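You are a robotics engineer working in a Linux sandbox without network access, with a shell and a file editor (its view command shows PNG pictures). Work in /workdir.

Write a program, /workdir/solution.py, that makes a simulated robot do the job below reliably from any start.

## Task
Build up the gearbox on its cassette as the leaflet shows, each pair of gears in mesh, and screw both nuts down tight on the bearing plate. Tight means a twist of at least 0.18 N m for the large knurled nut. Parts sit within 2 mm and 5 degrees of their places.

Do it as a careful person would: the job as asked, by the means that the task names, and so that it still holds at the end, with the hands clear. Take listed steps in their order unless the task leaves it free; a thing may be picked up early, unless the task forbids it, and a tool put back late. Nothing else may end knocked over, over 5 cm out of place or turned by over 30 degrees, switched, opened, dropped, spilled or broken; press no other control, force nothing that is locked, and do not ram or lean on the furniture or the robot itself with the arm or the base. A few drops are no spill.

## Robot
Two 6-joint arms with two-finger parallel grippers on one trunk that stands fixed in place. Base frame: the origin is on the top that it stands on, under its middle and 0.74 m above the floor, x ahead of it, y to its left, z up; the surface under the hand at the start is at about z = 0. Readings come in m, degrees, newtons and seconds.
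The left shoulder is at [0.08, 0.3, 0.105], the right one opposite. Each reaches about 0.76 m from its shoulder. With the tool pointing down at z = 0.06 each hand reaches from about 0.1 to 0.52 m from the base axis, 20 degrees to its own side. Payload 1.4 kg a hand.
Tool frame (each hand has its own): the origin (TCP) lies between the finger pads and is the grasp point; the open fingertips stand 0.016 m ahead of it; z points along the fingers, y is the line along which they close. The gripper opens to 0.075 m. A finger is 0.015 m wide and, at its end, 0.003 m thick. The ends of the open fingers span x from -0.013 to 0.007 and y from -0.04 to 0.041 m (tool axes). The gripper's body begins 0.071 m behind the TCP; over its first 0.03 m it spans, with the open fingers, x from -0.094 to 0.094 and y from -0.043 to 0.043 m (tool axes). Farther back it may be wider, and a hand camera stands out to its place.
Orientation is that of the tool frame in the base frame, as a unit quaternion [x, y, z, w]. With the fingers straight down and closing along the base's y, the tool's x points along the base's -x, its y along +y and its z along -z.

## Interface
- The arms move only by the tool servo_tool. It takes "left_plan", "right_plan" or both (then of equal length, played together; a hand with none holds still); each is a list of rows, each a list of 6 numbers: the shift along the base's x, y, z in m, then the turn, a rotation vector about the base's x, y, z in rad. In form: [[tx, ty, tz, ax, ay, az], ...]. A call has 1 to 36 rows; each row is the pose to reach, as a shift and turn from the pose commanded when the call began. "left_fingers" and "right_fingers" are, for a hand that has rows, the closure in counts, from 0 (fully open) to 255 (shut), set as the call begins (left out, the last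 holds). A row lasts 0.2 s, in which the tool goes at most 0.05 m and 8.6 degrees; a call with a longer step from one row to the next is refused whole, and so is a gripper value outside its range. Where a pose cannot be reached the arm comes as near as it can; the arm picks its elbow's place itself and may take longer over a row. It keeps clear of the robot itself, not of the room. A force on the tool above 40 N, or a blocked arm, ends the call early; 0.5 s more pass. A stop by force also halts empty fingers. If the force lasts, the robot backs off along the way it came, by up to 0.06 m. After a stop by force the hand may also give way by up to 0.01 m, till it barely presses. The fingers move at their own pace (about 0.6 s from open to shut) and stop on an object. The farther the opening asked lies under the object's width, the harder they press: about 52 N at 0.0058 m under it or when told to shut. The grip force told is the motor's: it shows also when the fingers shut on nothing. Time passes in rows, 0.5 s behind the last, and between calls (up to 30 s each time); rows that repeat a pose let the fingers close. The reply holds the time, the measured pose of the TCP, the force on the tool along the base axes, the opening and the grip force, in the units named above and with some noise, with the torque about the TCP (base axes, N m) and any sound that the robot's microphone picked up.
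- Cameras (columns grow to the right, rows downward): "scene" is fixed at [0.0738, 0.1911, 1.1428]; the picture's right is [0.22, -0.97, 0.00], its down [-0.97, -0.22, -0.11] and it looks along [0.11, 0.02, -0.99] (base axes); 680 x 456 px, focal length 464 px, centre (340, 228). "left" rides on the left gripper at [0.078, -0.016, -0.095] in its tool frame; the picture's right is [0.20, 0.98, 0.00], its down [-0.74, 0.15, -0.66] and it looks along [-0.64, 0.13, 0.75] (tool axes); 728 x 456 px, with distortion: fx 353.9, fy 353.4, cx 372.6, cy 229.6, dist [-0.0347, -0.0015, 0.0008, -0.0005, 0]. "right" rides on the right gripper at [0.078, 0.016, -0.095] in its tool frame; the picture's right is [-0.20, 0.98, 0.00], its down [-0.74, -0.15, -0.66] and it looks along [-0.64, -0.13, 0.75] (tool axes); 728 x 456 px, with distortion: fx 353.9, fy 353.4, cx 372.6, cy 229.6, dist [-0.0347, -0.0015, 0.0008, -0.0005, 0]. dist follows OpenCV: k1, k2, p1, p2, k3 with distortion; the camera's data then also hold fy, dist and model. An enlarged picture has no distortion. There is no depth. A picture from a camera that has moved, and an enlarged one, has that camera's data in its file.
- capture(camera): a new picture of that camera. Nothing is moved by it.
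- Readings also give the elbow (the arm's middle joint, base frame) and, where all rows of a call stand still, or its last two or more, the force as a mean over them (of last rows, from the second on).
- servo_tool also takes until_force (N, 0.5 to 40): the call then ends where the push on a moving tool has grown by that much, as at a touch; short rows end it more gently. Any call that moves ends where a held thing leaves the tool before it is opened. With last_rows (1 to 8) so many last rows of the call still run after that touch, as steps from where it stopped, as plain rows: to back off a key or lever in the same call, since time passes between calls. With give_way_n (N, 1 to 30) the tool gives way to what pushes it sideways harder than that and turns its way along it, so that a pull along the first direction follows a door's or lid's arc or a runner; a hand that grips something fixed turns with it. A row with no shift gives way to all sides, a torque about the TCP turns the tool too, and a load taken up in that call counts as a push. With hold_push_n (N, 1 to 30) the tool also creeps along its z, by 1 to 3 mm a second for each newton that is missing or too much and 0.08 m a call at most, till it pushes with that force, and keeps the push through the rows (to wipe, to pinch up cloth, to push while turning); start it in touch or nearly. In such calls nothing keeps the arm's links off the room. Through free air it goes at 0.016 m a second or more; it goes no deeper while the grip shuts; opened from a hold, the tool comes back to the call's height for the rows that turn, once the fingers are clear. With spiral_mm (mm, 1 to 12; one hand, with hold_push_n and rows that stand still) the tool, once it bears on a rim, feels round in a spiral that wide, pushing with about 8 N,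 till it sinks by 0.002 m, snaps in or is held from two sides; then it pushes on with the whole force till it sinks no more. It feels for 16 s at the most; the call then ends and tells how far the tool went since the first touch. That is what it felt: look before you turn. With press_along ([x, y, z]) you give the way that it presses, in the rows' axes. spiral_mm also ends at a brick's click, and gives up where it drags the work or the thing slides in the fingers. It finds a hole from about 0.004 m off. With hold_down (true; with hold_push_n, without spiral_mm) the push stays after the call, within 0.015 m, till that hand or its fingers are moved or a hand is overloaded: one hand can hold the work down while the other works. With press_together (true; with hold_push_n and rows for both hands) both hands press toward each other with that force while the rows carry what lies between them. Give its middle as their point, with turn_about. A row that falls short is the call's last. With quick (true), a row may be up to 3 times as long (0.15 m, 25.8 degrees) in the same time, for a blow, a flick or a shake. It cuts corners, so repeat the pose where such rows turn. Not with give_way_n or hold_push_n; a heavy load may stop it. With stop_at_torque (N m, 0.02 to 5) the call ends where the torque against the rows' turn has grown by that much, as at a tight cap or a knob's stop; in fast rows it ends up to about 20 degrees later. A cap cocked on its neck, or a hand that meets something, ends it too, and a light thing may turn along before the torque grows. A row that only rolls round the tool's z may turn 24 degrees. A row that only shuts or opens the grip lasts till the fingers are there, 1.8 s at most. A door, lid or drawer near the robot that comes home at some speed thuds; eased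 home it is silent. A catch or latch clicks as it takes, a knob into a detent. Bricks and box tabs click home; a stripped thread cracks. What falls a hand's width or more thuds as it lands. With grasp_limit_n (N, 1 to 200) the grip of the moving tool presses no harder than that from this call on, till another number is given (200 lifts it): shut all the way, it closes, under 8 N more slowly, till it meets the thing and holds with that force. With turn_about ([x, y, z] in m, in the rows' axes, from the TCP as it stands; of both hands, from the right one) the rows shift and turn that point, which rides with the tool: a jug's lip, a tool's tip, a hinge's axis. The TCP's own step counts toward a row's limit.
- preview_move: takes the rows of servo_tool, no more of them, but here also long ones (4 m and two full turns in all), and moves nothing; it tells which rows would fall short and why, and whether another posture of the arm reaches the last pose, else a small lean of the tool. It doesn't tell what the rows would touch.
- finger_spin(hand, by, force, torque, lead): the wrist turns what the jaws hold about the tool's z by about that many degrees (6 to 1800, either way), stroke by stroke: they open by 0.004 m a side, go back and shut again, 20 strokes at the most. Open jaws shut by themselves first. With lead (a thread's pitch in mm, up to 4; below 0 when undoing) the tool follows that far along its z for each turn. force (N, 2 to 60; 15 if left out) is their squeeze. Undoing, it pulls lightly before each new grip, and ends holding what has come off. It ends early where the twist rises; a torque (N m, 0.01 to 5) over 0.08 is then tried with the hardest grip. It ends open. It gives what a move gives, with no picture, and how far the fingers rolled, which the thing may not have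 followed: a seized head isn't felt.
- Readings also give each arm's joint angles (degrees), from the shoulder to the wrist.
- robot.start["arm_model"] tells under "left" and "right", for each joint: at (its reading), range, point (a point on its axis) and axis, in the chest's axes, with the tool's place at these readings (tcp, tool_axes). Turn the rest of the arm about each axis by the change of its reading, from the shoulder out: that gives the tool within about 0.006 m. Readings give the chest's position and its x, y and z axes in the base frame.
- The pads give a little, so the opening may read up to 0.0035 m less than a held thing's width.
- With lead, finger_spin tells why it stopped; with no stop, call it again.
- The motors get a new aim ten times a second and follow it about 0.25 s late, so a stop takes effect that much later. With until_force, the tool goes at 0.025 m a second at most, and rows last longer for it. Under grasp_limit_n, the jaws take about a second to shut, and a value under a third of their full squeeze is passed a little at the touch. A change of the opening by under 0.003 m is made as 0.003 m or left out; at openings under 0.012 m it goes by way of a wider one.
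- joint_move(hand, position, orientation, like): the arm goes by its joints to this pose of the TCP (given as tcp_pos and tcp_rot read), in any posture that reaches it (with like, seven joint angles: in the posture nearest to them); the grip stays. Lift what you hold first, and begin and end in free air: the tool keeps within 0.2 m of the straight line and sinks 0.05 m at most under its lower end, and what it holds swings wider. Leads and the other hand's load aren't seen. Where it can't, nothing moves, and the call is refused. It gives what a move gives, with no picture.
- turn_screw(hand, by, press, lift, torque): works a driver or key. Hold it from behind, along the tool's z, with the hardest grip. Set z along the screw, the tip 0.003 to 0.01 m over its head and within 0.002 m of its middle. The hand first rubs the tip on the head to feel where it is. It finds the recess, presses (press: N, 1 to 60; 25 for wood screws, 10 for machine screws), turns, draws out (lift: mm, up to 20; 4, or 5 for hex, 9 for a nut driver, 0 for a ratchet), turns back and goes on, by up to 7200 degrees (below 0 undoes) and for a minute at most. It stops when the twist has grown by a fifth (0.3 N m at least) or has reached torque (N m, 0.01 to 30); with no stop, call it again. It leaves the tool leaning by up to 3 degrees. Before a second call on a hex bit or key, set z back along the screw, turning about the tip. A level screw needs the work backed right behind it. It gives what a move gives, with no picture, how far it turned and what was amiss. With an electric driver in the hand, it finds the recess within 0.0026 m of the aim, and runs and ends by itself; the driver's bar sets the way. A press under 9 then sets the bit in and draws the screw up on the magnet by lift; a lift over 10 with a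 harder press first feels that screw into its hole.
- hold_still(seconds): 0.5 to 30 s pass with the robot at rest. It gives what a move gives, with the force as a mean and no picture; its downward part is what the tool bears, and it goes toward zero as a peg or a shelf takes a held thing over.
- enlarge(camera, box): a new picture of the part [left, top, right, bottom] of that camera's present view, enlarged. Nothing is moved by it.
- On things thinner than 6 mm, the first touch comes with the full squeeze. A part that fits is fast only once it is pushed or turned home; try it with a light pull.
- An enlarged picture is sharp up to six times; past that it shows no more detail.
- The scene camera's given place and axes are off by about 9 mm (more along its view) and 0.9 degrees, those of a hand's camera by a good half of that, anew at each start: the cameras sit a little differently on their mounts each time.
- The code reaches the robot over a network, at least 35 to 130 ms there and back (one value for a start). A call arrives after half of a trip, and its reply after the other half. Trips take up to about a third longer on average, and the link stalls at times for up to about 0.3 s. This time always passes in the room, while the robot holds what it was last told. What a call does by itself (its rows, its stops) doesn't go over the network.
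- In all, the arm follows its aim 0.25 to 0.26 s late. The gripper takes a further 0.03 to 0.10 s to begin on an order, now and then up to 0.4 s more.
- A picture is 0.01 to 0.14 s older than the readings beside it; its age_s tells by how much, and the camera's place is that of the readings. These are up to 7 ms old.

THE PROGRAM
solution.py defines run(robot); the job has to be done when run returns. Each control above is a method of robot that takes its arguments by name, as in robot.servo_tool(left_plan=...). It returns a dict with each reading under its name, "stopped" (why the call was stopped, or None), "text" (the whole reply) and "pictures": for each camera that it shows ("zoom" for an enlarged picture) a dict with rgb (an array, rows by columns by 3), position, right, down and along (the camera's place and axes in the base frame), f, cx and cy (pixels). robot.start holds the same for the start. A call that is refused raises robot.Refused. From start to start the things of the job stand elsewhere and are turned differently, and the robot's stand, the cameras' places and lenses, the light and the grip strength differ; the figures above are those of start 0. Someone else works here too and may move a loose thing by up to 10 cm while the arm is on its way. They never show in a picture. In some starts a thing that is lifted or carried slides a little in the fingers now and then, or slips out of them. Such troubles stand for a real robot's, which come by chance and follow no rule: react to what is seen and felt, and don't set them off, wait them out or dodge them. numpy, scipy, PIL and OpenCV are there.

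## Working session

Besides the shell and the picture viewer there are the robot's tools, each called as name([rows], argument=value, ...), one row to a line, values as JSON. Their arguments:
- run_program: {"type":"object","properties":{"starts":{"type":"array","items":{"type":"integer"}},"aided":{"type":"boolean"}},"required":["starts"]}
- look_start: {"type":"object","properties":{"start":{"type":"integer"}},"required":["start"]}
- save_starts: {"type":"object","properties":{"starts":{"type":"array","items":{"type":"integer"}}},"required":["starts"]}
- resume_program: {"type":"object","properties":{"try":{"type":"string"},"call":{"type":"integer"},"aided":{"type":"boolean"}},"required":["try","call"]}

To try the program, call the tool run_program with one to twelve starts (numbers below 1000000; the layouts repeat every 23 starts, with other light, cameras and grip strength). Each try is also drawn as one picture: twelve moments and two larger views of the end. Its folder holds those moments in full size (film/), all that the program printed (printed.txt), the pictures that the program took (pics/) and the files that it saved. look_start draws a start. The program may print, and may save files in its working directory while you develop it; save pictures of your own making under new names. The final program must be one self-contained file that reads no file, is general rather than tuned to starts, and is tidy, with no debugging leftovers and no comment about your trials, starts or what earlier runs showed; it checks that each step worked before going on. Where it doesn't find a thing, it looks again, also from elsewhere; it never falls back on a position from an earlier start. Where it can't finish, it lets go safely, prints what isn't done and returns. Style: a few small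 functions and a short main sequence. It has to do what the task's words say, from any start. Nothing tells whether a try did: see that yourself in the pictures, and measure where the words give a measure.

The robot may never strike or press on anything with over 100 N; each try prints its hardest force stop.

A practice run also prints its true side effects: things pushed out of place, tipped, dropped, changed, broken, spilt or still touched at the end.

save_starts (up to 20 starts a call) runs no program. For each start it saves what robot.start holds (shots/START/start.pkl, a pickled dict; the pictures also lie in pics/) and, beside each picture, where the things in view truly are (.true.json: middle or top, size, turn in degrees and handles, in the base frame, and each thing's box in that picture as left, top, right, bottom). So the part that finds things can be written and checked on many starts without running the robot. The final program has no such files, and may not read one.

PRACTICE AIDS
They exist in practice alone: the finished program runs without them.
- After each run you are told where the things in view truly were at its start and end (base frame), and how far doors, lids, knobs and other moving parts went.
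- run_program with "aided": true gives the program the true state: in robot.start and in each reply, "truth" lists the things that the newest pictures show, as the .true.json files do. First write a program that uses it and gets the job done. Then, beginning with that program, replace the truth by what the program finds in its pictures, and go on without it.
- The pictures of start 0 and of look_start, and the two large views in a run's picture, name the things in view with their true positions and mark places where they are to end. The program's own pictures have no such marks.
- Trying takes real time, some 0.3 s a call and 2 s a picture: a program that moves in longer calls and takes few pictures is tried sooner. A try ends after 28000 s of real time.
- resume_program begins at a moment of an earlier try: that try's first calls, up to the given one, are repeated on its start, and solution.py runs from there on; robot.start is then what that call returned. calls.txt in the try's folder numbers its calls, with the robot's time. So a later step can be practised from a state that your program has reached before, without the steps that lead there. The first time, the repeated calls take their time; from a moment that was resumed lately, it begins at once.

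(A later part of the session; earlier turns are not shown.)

run_program(starts=[49,50,53,58,60,61,62,59])

```text
start 49: the program ran to its end; ended at 374 s after 191 calls; force stops 0; side effects: none; picture: runs/037_start49/film.png
truly, at the start (base frame, m): ball bearing middle [0.185, 0.378, 0.005], turned 142.0 degrees; ball bearing middle [0.472, 0.438, 0.005], turned -14.0 degrees; input shaft middle [0.272, 0.169, 0.062], turned -64.0 degrees; output shaft middle [0.366, 0.311, 0.059], turned -115.0 degrees; white banded output gear middle [0.343, -0.032, 0.01], turned -120.0 degrees; yellow banded output gear middle [0.169, -0.057, 0.01], turned -53.0 degrees; yellow banded input gear middle [0.416, 0.093, 0.01], turned -124.0 degrees; red banded output gear middle [0.393, -0.211, 0.01], turned -113.0 degrees; red banded input gear middle [0.284, 0.312, 0.01], turned -75.0 degrees; blue banded output gear middle [0.15, 0.152, 0.01], turned -149.0 degrees; blue banded input gear middle [0.334, 0.499, 0.01], turned -97.0 degrees; bearing plate middle [0.54, -0.148, 0.006], turned -172.0 degrees; large knurled nut middle [0.397, 0.484, 0.008], turned -161.0 degrees; large knurled nut middle [0.457, 0.021, 0.008], turned 143.0 degrees; shaft block middle [0.378, 0.336, 0.012], turned -115.0 degrees; gearbox leaflet middle [0.614, 0.232, 0.133], turned -90.0 degrees
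truly, at the end (base frame, m): ball bearing middle [0.332, 0.283, 0.016], turned 101.0 degrees; ball bearing middle [0.312, 0.181, 0.023], turned -76.0 degrees; input shaft middle [0.272, 0.169, 0.062], turned -64.0 degrees; output shaft middle [0.366, 0.311, 0.059], turned -115.0 degrees; white banded output gear middle [0.343, -0.032, 0.01], turned -120.0 degrees; yellow banded output gear middle [0.169, -0.057, 0.01], turned -53.0 degrees; yellow banded input gear middle [0.416, 0.093, 0.01], turned -124.0 degrees; red banded output gear middle [0.393, -0.211, 0.01], turned -113.0 degrees; red banded input gear middle [0.284, 0.312, 0.01], turned -75.0 degrees; blue banded output gear middle [0.15, 0.152, 0.01], turned -149.0 degrees; blue banded input gear middle [0.334, 0.499, 0.01], turned -97.0 degrees; bearing plate middle [0.54, -0.148, 0.006], turned -172.0 degrees; large knurled nut middle [0.397, 0.484, 0.008], turned -161.0 degrees; large knurled nut middle [0.457, 0.021, 0.008], turned 143.0 degrees
DROP bearing [0.41 0.27 0.1 ] w 0.0
  FOUND (0, [0.434, 0.257, 0.002]) 6
DROP bearing [0.32 0.27 0.17] w 0.0
  FOUND (90, [0.326, 0.276, 0.016]) 5
bearing: no grasp was found; trying again
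bearing: no grasp was found; trying again
bearing: no grasp was found; trying again
bearing: no grasp was found; trying again
bearing: no grasp was found; trying again
bearing: no grasp was found; trying again
bearing: no grasp was found; trying again
bearing: no grasp was found; trying again
bearing: no grasp was found; trying again
Stopped at bearing: too many tries. Not done: bearing, input shaft, output shaft, white output gear, yellow output gear, yellow input gear, red output gear, red input gear, blue output gear, blue input gear, plate, nut, nut.

start 50: the program ran to its end; ended at 1317 s after 756 calls; force stops 0; side effects: none; picture: runs/037_start50/film.png
truly, at the start (base frame, m): ball bearing middle [0.358, 0.217, 0.005], turned -7.0 degrees; ball bearing middle [0.414, 0.233, 0.005], turned -93.0 degrees; input shaft middle [0.233, 0.351, 0.012], turned -91.0 degrees; output shaft middle [0.337, 0.28, 0.059], turned -90.0 degrees; white banded output gear middle [0.414, -0.022, 0.01], turned -77.0 degrees; yellow banded output gear middle [0.125, -0.181, 0.01], turned 135.0 degrees; yellow banded input gear middle [0.109, 0.176, 0.01], turned 94.0 degrees; red banded output gear middle [0.34, -0.222, 0.01], turned 9.0 degrees; red banded input gear middle [0.223, 0.457, 0.01], turned 66.0 degrees; blue banded output gear middle [0.395, -0.129, 0.01], turned 140.0 degrees; blue banded input gear middle [0.12, 0.021, 0.01], turned -51.0 degrees; bearing plate middle [0.227, -0.23, 0.006], turned -95.0 degrees; large knurled nut middle [0.445, 0.141, 0.008], turned 56.0 degrees; large knurled nut middle [0.416, 0.31, 0.008], turned -167.0 degrees; shaft block middle [0.337, 0.307, 0.012], turned -90.0 degrees; gearbox leaflet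 middle [0.581, 0.108, 0.133], turned -90.0 degrees
truly, at the end (base frame, m): ball bearing middle [0.262, 0.131, 0.023], turned 14.0 degrees; ball bearing middle [0.262, 0.085, 0.024], turned -17.0 degrees; input shaft middle [0.262, 0.129, 0.064], turned 37.0 degrees; output shaft middle [0.262, 0.08, 0.065], turned 104.0 degrees; white banded output gear middle [0.262, 0.082, 0.044], turned -113.0 degrees; yellow banded output gear middle [0.125, -0.181, 0.01], turned 135.0 degrees; yellow banded input gear middle [0.109, 0.176, 0.01], turned 94.0 degrees; red banded output gear middle [0.34, -0.222, 0.01], turned 9.0 degrees; red banded input gear middle [0.223, 0.457, 0.01], turned 66.0 degrees; blue banded output gear middle [0.395, -0.129, 0.01], turned 140.0 degrees; blue banded input gear middle [0.12, 0.021, 0.01], turned -51.0 degrees; bearing plate middle [0.227, -0.23, 0.006], turned -95.0 degrees; large knurled nut middle [0.445, 0.141, 0.008], turned 56.0 degrees; large knurled nut middle [0.416, 0.31, 0.008], turned -167.0 degrees
DROP bearing [0.33 0.18 0.07] w 0.0
  FOUND (0, [0.346, 0.177, 0.003]) 8
DROP bearing [0.33 0.14 0.07] w 0.0
  FOUND (0, [0.333, 0.135, 0.005]) 5
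DROP input shaft [0.22 0.36 0.08] w 0.0
  FOUND (97, [0.295, 0.356, 0.02]) 7
  FOUND (97, [0.364, 0.027, 0.022]) 21
input shaft: the left arm was stopped on its way; trying again
  FOUND (97, [0.332, 0.04, 0.02]) 9
DROP output shaft [0.33 0.17 0.18] w 0.0
  FOUND False 266
output shaft: the part was not found; trying again
  FOUND (92, [0.33, 0.259, 0.013]) 30
  FOUND (92, [0.34, 0.468, 0.012]) 36
DROP white output gear [0.26 0.09 0.18] w 0.0
  FOUND (1, [0.264, 0.087, 0.033]) 6
white output gear: the part is not where it was; trying again
  FOUND (1, [0.264, 0.088, 0.041]) 42
white output gear: the part is not where it was; trying again
  FOUND (1, [0.263, 0.088, 0.034]) 6
white output gear: the part is not where it was; trying again
  FOUND (1, [0.263, 0.088, 0.034]) 7
white output gear: the part is not where it was; trying again
  FOUND (1, [0.263, 0.088, 0.034]) 16
white output gear: the part is not where it was; trying again
  FOUND (2, [0.264, 0.087, 0.028]) 70
white output gear: the part is not where it was; trying again
  FOUND (90, [0.311, 0.604, 0.034]) 31
white output gear: no grasp was found; trying again
white output gear: no grasp was found; trying again
white output gear: no grasp was found; trying again
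Stopped at white output gear: too many tries. Not done: white output gear, yellow output gear, yellow input gear, red output gear, red input gear, blue output gear, blue input gear, plate, nut, nut.

start 53: the program ran to its end; ended at 1000 s after 543 calls; force stops 0; side effects: ignition unit tipped; ignition unit was pushed out of place; picture: runs/037_start53/film.png
truly, at the start (base frame, m): ball bearing middle [0.213, 0.077, 0.005], turned -178.0 degrees; ball bearing middle [0.187, 0.273, 0.005], turned -10.0 degrees; input shaft middle [0.269, 0.276, 0.054], turned -60.0 degrees; output shaft middle [0.419, 0.247, 0.059], turned -123.0 degrees; white banded output gear middle [0.193, 0.166, 0.01], turned 27.0 degrees; yellow banded output gear middle [0.335, -0.134, 0.01], turned -174.0 degrees; yellow banded input gear middle [0.406, 0.164, 0.01], turned 168.0 degrees; red banded output gear middle [0.421, -0.025, 0.01], turned -127.0 degrees; red banded input gear middle [0.456, 0.461, 0.01], turned 146.0 degrees; blue banded input gear middle [0.254, 0.491, 0.01], turned 2.0 degrees; bearing plate middle [0.214, -0.015, 0.006], turned 171.0 degrees; large knurled nut middle [0.436, 0.091, 0.008], turned -129.0 degrees; large knurled nut middle [0.469, -0.136, 0.008], turned 156.0 degrees; shaft block middle [0.434, 0.27, 0.012], turned -123.0 degrees; gearbox leaflet middle [0.631, 0.108, 0.133], turned -90.0 degrees; ignition module middle [0.377, 0.598, 0.031], turned -90.0 degrees
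truly, at the end (base frame, m): ball bearing middle [0.345, 0.121, 0.023], turned -117.0 degrees; ball bearing middle [0.187, 0.273, 0.005], turned -10.0 degrees; input shaft middle [0.269, 0.276, 0.054], turned -60.0 degrees; output shaft middle [0.419, 0.247, 0.059], turned -123.0 degrees; white banded output gear middle [0.193, 0.166, 0.01], turned 27.0 degrees; yellow banded output gear middle [0.335, -0.134, 0.01], turned -174.0 degrees; yellow banded input gear middle [0.406, 0.164, 0.01], turned 168.0 degrees; red banded output gear middle [0.421, -0.025, 0.01], turned -127.0 degrees; red banded input gear middle [0.456, 0.461, 0.01], turned 146.0 degrees; blue banded input gear middle [0.254, 0.491, 0.01], turned 2.0 degrees; bearing plate middle [0.214, -0.015, 0.006], turned 171.0 degrees; large knurled nut middle [0.436, 0.091, 0.008], turned -129.0 degrees
DROP bearing [0.31 0.14 0.11] w 0.0
  FOUND (90, [0.384, 0.59, 0.016]) 76
bearing: the part is not where it was; trying again
bearing: the part is not where it was; trying again
  FOUND (90, [0.384, 0.616, 0.016]) 40
bearing: the part is not where it was; trying again
bearing: the part is not where it was; trying again
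  FOUND (90, [0.377, 0.601, 0.015]) 133
bearing: the part is not where it was; trying again
bearing: the part is not where it was; trying again
  FOUND False 306
bearing: the part was not found; trying again
  FOUND (90, [0.224, 0.559, 0.016]) 120
bearing: the fingers have missed their grip; trying again
bearing: the part needs another grasp; trying again
Stopped at bearing: too many tries. Not done: bearing, bearing, input shaft, output shaft, white output gear, yellow output gear, yellow input gear, red output gear, red input gear, blue output gear, blue input gear, plate, nut, nut.

start 58: the program ran to its end; ended at 508 s after 235 calls; force stops 0; side effects: none; picture: runs/037_start58/film.png
truly, at the start (base frame, m): ball bearing middle [0.216, 0.391, 0.005], turned 11.0 degrees; ball bearing middle [0.218, 0.259, 0.005], turned -124.0 degrees; input shaft middle [0.472, 0.25, 0.054], turned 38.0 degrees; output shaft middle [0.453, 0.314, 0.059], turned -88.0 degrees; white banded output gear middle [0.443, 0.163, 0.01], turned 71.0 degrees; yellow banded output gear middle [0.115, -0.17, 0.01], turned -26.0 degrees; yellow banded input gear middle [0.383, 0.294, 0.01], turned -118.0 degrees; red banded output gear middle [0.276, -0.181, 0.01], turned 16.0 degrees; red banded input gear middle [0.463, 0.459, 0.01], turned -169.0 degrees; blue banded output gear middle [0.367, -0.085, 0.01], turned -107.0 degrees; blue banded input gear middle [0.313, 0.403, 0.01], turned -174.0 degrees; bearing plate middle [0.463, -0.054, 0.006], turned -92.0 degrees; large knurled nut middle [0.369, 0.533, 0.008], turned -55.0 degrees; large knurled nut middle [0.234, 0.006, 0.008], turned 161.0 degrees; shaft block middle [0.453, 0.341, 0.012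], turned -88.0 degrees; gearbox leaflet middle [0.631, 0.158, 0.133], turned -90.0 degrees
truly, at the end (base frame, m): ball bearing middle [0.216, 0.391, 0.005], turned 11.0 degrees; ball bearing middle [0.359, 0.177, 0.013], turned 164.0 degrees; input shaft middle [0.472, 0.25, 0.054], turned 38.0 degrees; output shaft middle [0.453, 0.314, 0.059], turned -88.0 degrees; white banded output gear middle [0.443, 0.163, 0.01], turned 71.0 degrees; yellow banded output gear middle [0.115, -0.17, 0.01], turned -26.0 degrees; yellow banded input gear middle [0.383, 0.294, 0.01], turned -118.0 degrees; red banded output gear middle [0.276, -0.181, 0.01], turned 16.0 degrees; red banded input gear middle [0.463, 0.459, 0.01], turned -169.0 degrees; blue banded output gear middle [0.367, -0.085, 0.01], turned -107.0 degrees; blue banded input gear middle [0.313, 0.403, 0.01], turned -174.0 degrees; bearing plate middle [0.463, -0.054, 0.006], turned -92.0 degrees; large knurled nut middle [0.369, 0.533, 0.008], turned -55.0 degrees; large knurled nut middle [0.234, 0.006, 0.008], turned 161.0 degrees
DROP bearing [0.35 0.17 0.18] w 0.0
  FOUND (90, [0.419, 0.63, 0.016]) 68
bearing: the part is not where it was; trying again
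bearing: the part is not where it was; trying again
  FOUND (90, [0.242, 0.618, 0.016]) 15
bearing: the part is not where it was; trying again
  FOUND (90, [0.357, 0.689, 0.016]) 8
bearing: the part is not where it was; trying again
bearing: the part is not where it was; trying again
  FOUND (90, [0.366, 0.675, 0.016]) 34
bearing: no grasp was found; trying again
bearing: no grasp was found; trying again
bearing: no grasp was found; trying again
bearing: no grasp was found; trying again
Stopped at bearing: too many tries. Not done: bearing, bearing, input shaft, output shaft, white output gear, yellow output gear, yellow input gear, red output gear, red input gear, blue output gear, blue input gear, plate, nut, nut.

start 60: the program ran to its end; ended at 570 s after 295 calls; force stops 0; side effects: ignition unit tipped; ignition unit was pushed out of place; ignition unit was dropped, not set down; picture: runs/037_start60/film.png
truly, at the start (base frame, m): ball bearing middle [0.192, 0.193, 0.005], turned -36.0 degrees; ball bearing middle [0.47, 0.322, 0.005], turned 173.0 degrees; input shaft middle [0.459, 0.438, 0.054], turned -143.0 degrees; output shaft middle [0.4, 0.319, 0.059], turned -86.0 degrees; white banded output gear middle [0.156, 0.108, 0.01], turned 84.0 degrees; yellow banded output gear middle [0.33, -0.195, 0.01], turned -16.0 degrees; yellow banded input gear middle [0.467, 0.181, 0.01], turned 119.0 degrees; red banded input gear middle [0.324, 0.502, 0.01], turned 105.0 degrees; blue banded output gear middle [0.262, -0.003, 0.01], turned -25.0 degrees; blue banded input gear middle [0.287, 0.414, 0.01], turned 59.0 degrees; bearing plate middle [0.23, -0.195, 0.006], turned -91.0 degrees; large knurled nut middle [0.486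, 0.011, 0.008], turned -46.0 degrees; shaft block middle [0.398, 0.346, 0.012], turned -86.0 degrees; gearbox leaflet middle [0.631, 0.143, 0.133], turned -90.0 degrees; blue relay middle [0.294, 0.608, 0.022], turned -90.0 degrees; ignition module middle [0.377, 0.648, 0.031], turned -90.0 degrees
truly, at the end (base frame, m): ball bearing middle [0.302, 0.172, 0.028], turned -55.0 degrees; ball bearing middle [0.47, 0.322, 0.005], turned 173.0 degrees; input shaft middle [0.459, 0.438, 0.054], turned -143.0 degrees; output shaft middle [0.4, 0.319, 0.059], turned -86.0 degrees; white banded output gear middle [0.156, 0.108, 0.01], turned 84.0 degrees; yellow banded output gear middle [0.33, -0.195, 0.01], turned -16.0 degrees; yellow banded input gear middle [0.467, 0.181, 0.01], turned 119.0 degrees; red banded input gear middle [0.324, 0.502, 0.01], turned 105.0 degrees; blue banded output gear middle [0.262, -0.003, 0.01], turned -25.0 degrees; blue banded input gear middle [0.286, 0.414, 0.01], turned 59.0 degrees; bearing plate middle [0.23, -0.195, 0.006], turned -91.0 degrees; large knurled nut middle [0.486, 0.011, 0.008], turned -46.0 degrees
DROP bearing [0.29 0.18 0.1 ] w 0.0
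  FOUND (90, [0.37, 0.661, 0.016]) 23
bearing: the part is not where it was; trying again
bearing: the part is not where it was; trying again
  FOUND (90, [0.295, 0.518, 0.016]) 20
bearing: the part is not where it was; trying again
bearing: the part is not where it was; trying again
  FOUND (90, [0.424, 0.539, 0.016]) 6
bearing: the part is not where it was; trying again
  FOUND (90, [0.228, 0.615, 0.016]) 122
bearing: the part is not where it was; trying again
  FOUND (90, [0.226, 0.676, 0.016]) 22
bearing: the fingers have missed their grip; trying again
bearing: the part is not where it was; trying again
  FOUND (90, [0.224, 0.676, 0.017]) 35
bearing: the fingers have missed their grip; trying again
Stopped at bearing: too many tries. Not done: bearing, bearing, input shaft, output shaft, white output gear, yellow output gear, yellow input gear, red output gear, red input gear, blue output gear, blue input gear, plate, nut, nut.

start 61: the program ran to its end; ended at 425 s after 189 calls; force stops 0; side effects: unit rack was pushed out of place; picture: runs/037_start61/film.png
truly, at the start (base frame, m): ball bearing middle [0.166, 0.152, 0.005], turned 46.0 degrees; ball bearing middle [0.259, 0.512, 0.005], turned 12.0 degrees; input shaft middle [0.238, 0.294, 0.054], turned 143.0 degrees; output shaft middle [0.469, 0.323, 0.059], turned -99.0 degrees; white banded output gear middle [0.46, 0.234, 0.01], turned 159.0 degrees; yellow banded output gear middle [0.291, -0.212, 0.01], turned 142.0 degrees; yellow banded input gear middle [0.316, 0.315, 0.01], turned 168.0 degrees; red banded output gear middle [0.173, -0.144, 0.01], turned 91.0 degrees; red banded input gear middle [0.508, 0.484, 0.01], turned 147.0 degrees; blue banded output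 gear middle [0.248, 0.0, 0.01], turned -102.0 degrees; blue banded input gear middle [0.441, 0.087, 0.01], turned 4.0 degrees; bearing plate middle [0.396, -0.016, 0.006], turned 171.0 degrees; large knurled nut middle [0.481, -0.129, 0.008], turned -105.0 degrees; large knurled nut middle [0.359, -0.119, 0.008], turned -10.0 degrees; shaft block middle [0.473, 0.35, 0.012], turned -99.0 degrees; gearbox leaflet middle [0.631, 0.158, 0.133], turned -90.0 degrees
truly, at the end (base frame, m): ball bearing middle [0.324, 0.178, 0.028], turned 81.0 degrees; ball bearing middle [0.259, 0.512, 0.005], turned 12.0 degrees; input shaft middle [0.238, 0.294, 0.054], turned 143.0 degrees; output shaft middle [0.469, 0.323, 0.059], turned -99.0 degrees; white banded output gear middle [0.46, 0.234, 0.01], turned 159.0 degrees; yellow banded output gear middle [0.291, -0.212, 0.01], turned 142.0 degrees; yellow banded input gear middle [0.316, 0.315, 0.01], turned 168.0 degrees; red banded output gear middle [0.173, -0.144, 0.01], turned 91.0 degrees; red banded input gear middle [0.508, 0.484, 0.01], turned 147.0 degrees; blue banded input gear middle [0.441, 0.087, 0.01], turned 4.0 degrees; bearing plate middle [0.396, -0.016, 0.006], turned 171.0 degrees
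DROP bearing [0.31 0.17 0.1 ] w 0.0
  FOUND (90, [0.372, 0.653, 0.015]) 8
bearing: the part is not where it was; trying again
bearing: the part is not where it was; trying again
  FOUND (90, [0.356, 0.635, 0.016]) 9
bearing: the part is not where it was; trying again
bearing: the part is not where it was; trying again
  FOUND (90, [0.33, 0.739, 0.016]) 20
bearing: the part is not where it was; trying again
  FOUND (90, [0.331, 0.744, 0.016]) 27
bearing: no grasp was found; trying again
bearing: no grasp was found; trying again
bearing: no grasp was found; trying again
bearing: no grasp was found; trying again
Stopped at bearing: too many tries. Not done: bearing, bearing, input shaft, output shaft, white output gear, yellow output gear, yellow input gear, red output gear, red input gear, blue output gear, blue input gear, plate, nut, nut.

start 62: the program ran to its end; ended at 675 s after 347 calls; force stops 0; side effects: unit rack was pushed out of place; picture: runs/037_start62/film.png
truly, at the start (base frame, m): ball bearing middle [0.138, -0.472, 0.005], turned -8.0 degrees; ball bearing middle [0.4, 0.086, 0.005], turned -53.0 degrees; input shaft middle [0.009, -0.169, 0.054], turned 59.0 degrees; output shaft middle [0.383, -0.19, 0.059], turned -80.0 degrees; white banded output gear middle [0.161, -0.318, 0.01], turned 99.0 degrees; yellow banded output gear middle [0.195, -0.635, 0.01], turned 162.0 degrees; yellow banded input gear middle [0.335, -0.044, 0.01], turned 175.0 degrees; red banded input gear middle [0.249, -0.121, 0.01], turned 116.0 degrees; blue banded output gear middle [0.298, -0.681, 0.01], turned -47.0 degrees; blue banded input gear middle [0.164, -0.176, 0.01], turned 94.0 degrees; bearing plate middle [0.332, -0.514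, 0.006], turned 33.0 degrees; large knurled nut middle [0.379, -0.373, 0.008], turned 54.0 degrees; large knurled nut middle [0.024, -0.418, 0.008], turned -45.0 degrees; ignition module middle [0.327, 0.198, 0.031], turned -90.0 degrees; ignition holder middle [0.327, 0.198, 0.007], turned -90.0 degrees; shaft block middle [0.378, -0.164, 0.012], turned -80.0 degrees
truly, at the end (base frame, m): ball bearing middle [0.326, -0.26, 0.009], turned 95.0 degrees; ball bearing middle [0.262, -0.269, 0.023], turned 40.0 degrees; input shaft middle [0.009, -0.169, 0.054], turned 59.0 degrees; output shaft middle [0.383, -0.19, 0.059], turned -80.0 degrees; white banded output gear middle [0.161, -0.318, 0.01], turned 99.0 degrees; yellow banded output gear middle [0.195, -0.635, 0.01], turned 162.0 degrees; yellow banded input gear middle [0.335, -0.044, 0.01], turned 175.0 degrees; red banded output gear middle [0.203, -0.475, 0.01], turned -92.0 degrees; red banded input gear middle [0.249, -0.121, 0.01], turned 116.0 degrees; blue banded output gear middle [0.298, -0.681, 0.01], turned -47.0 degrees; blue banded input gear middle [0.164, -0.176, 0.01], turned 94.0 degrees; bearing plate middle [0.332, -0.514, 0.006], turned 33.0 degrees; large knurled nut middle [0.379, -0.373, 0.008], turned 54.0 degrees; large knurled nut middle [0.024, -0.418, 0.008], turned -45.0 degrees
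bearing: the part is not where it was; trying again
  FOUND (0, [0.437, 0.05, 0.001]) 6
DROP bearing [ 0.37 -0.21  0.18] w 0.0
  FOUND (0, [0.434, -0.308, 0.002]) 5
DROP bearing [ 0.26 -0.3   0.16] w 0.0
  FOUND (90, [0.328, 0.205, 0.016]) 39
bearing: the part is not where it was; trying again
bearing: the part is not where it was; trying again
bearing: the part is not where it was; trying again
bearing: the part is not where it was; trying again
  FOUND (90, [0.345, 0.247, 0.016]) 144
bearing: the part is not where it was; trying again
  FOUND (90, [0.167, 0.17, 0.016]) 24
bearing: the part is not where it was; trying again
bearing: the part is not where it was; trying again
bearing: the part is not where it was; trying again
bearing: the part is not where it was; trying again
Stopped at bearing: too many tries. Not done: bearing, input shaft, output shaft, white output gear, yellow output gear, yellow input gear, red output gear, red input gear, blue output gear, blue input gear, plate, nut, nut.

start 59: the program ran to its end; ended at 995 s after 620 calls; force stops 0; side effects: unit rack was pushed out of place; picture: runs/037_start59/film.png
truly, at the start (base frame, m): ball bearing middle [0.12, -0.091, 0.005], turned 42.0 degrees; ball bearing middle [0.369, -0.394, 0.005], turned 79.0 degrees; input shaft middle [0.222, -0.259, 0.054], turned 104.0 degrees; output shaft middle [0.415, -0.249, 0.059], turned -98.0 degrees; white banded output gear middle [0.119, -0.517, 0.01], turned 12.0 degrees; yellow banded output gear middle [0.158, -0.728, 0.01], turned 72.0 degrees; yellow banded input gear middle [0.205, -0.012, 0.01], turned -160.0 degrees; red banded output gear middle [0.151, -0.384, 0.01], turned -61.0 degrees; blue banded input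 gear middle [0.223, -0.168, 0.01], turned -16.0 degrees; bearing plate middle [0.307, -0.624, 0.006], turned 127.0 degrees; large knurled nut middle [0.394, -0.308, 0.008], turned -73.0 degrees; large knurled nut middle [0.387, -0.453, 0.008], turned -47.0 degrees; shaft block middle [0.418, -0.222, 0.012], turned -98.0 degrees; fuse panel leaflet middle [0.541, 0.288, 0.133], turned -90.0 degrees; gearbox leaflet middle [0.578, -0.375, 0.133], turned -88.0 degrees; ignition module middle [0.327, 0.098, 0.031], turned -90.0 degrees
truly, at the end (base frame, m): 
DROP bearing [ 0.27 -0.34  0.17] w 0.0
  FOUND (0, [0.347, -0.372, 0.003]) 8
DROP bearing [ 0.29 -0.42  0.07] w 0.0
  FOUND (90, [0.198, 0.121, 0.016]) 222
bearing: the part is not where it was; trying again
  FOUND (90, [0.344, 0.093, 0.017]) 55
bearing: the part is not where it was; trying again
bearing: the part is not where it was; trying again
  FOUND (90, [0.188, 0.061, 0.018]) 162
bearing: the part is not where it was; trying again
  FOUND (90, [0.327, 0.174, 0.016]) 28
bearing: the part is not where it was; trying again
bearing: the part is not where it was; trying again
  FOUND (90, [0.194, 0.06, 0.018]) 51
bearing: the fingers have missed their grip; trying again
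bearing: the fingers have missed their grip; trying again
bearing: the part is not where it was; trying again
Stopped at bearing: too many tries. Not done: bearing, input shaft, output shaft, white output gear, yellow output gear, yellow input gear, red output gear, red input gear, blue output gear, blue input gear, plate, nut, nut.
```

```bash
cd /workdir; ls; wc -l src/*
```

```text
build.py
dev
kin0.py
layouts.pkl
lg.sh
mont.py
old
pics
runs
shots
solution.py
src
start0
sub.py
tools_layouts.py
view
  105 src/a_geom.py
  235 src/b_vision.py
   92 src/c_parts.py
  150 src/d_arm.py
  153 src/e_plan.py
  194 src/f_bench.py
  127 src/g_find.py
  354 src/h_work.py
   24 src/t_drop.py
   36 src/t_flip.py
   66 src/x_dev.py
 1536 total
```

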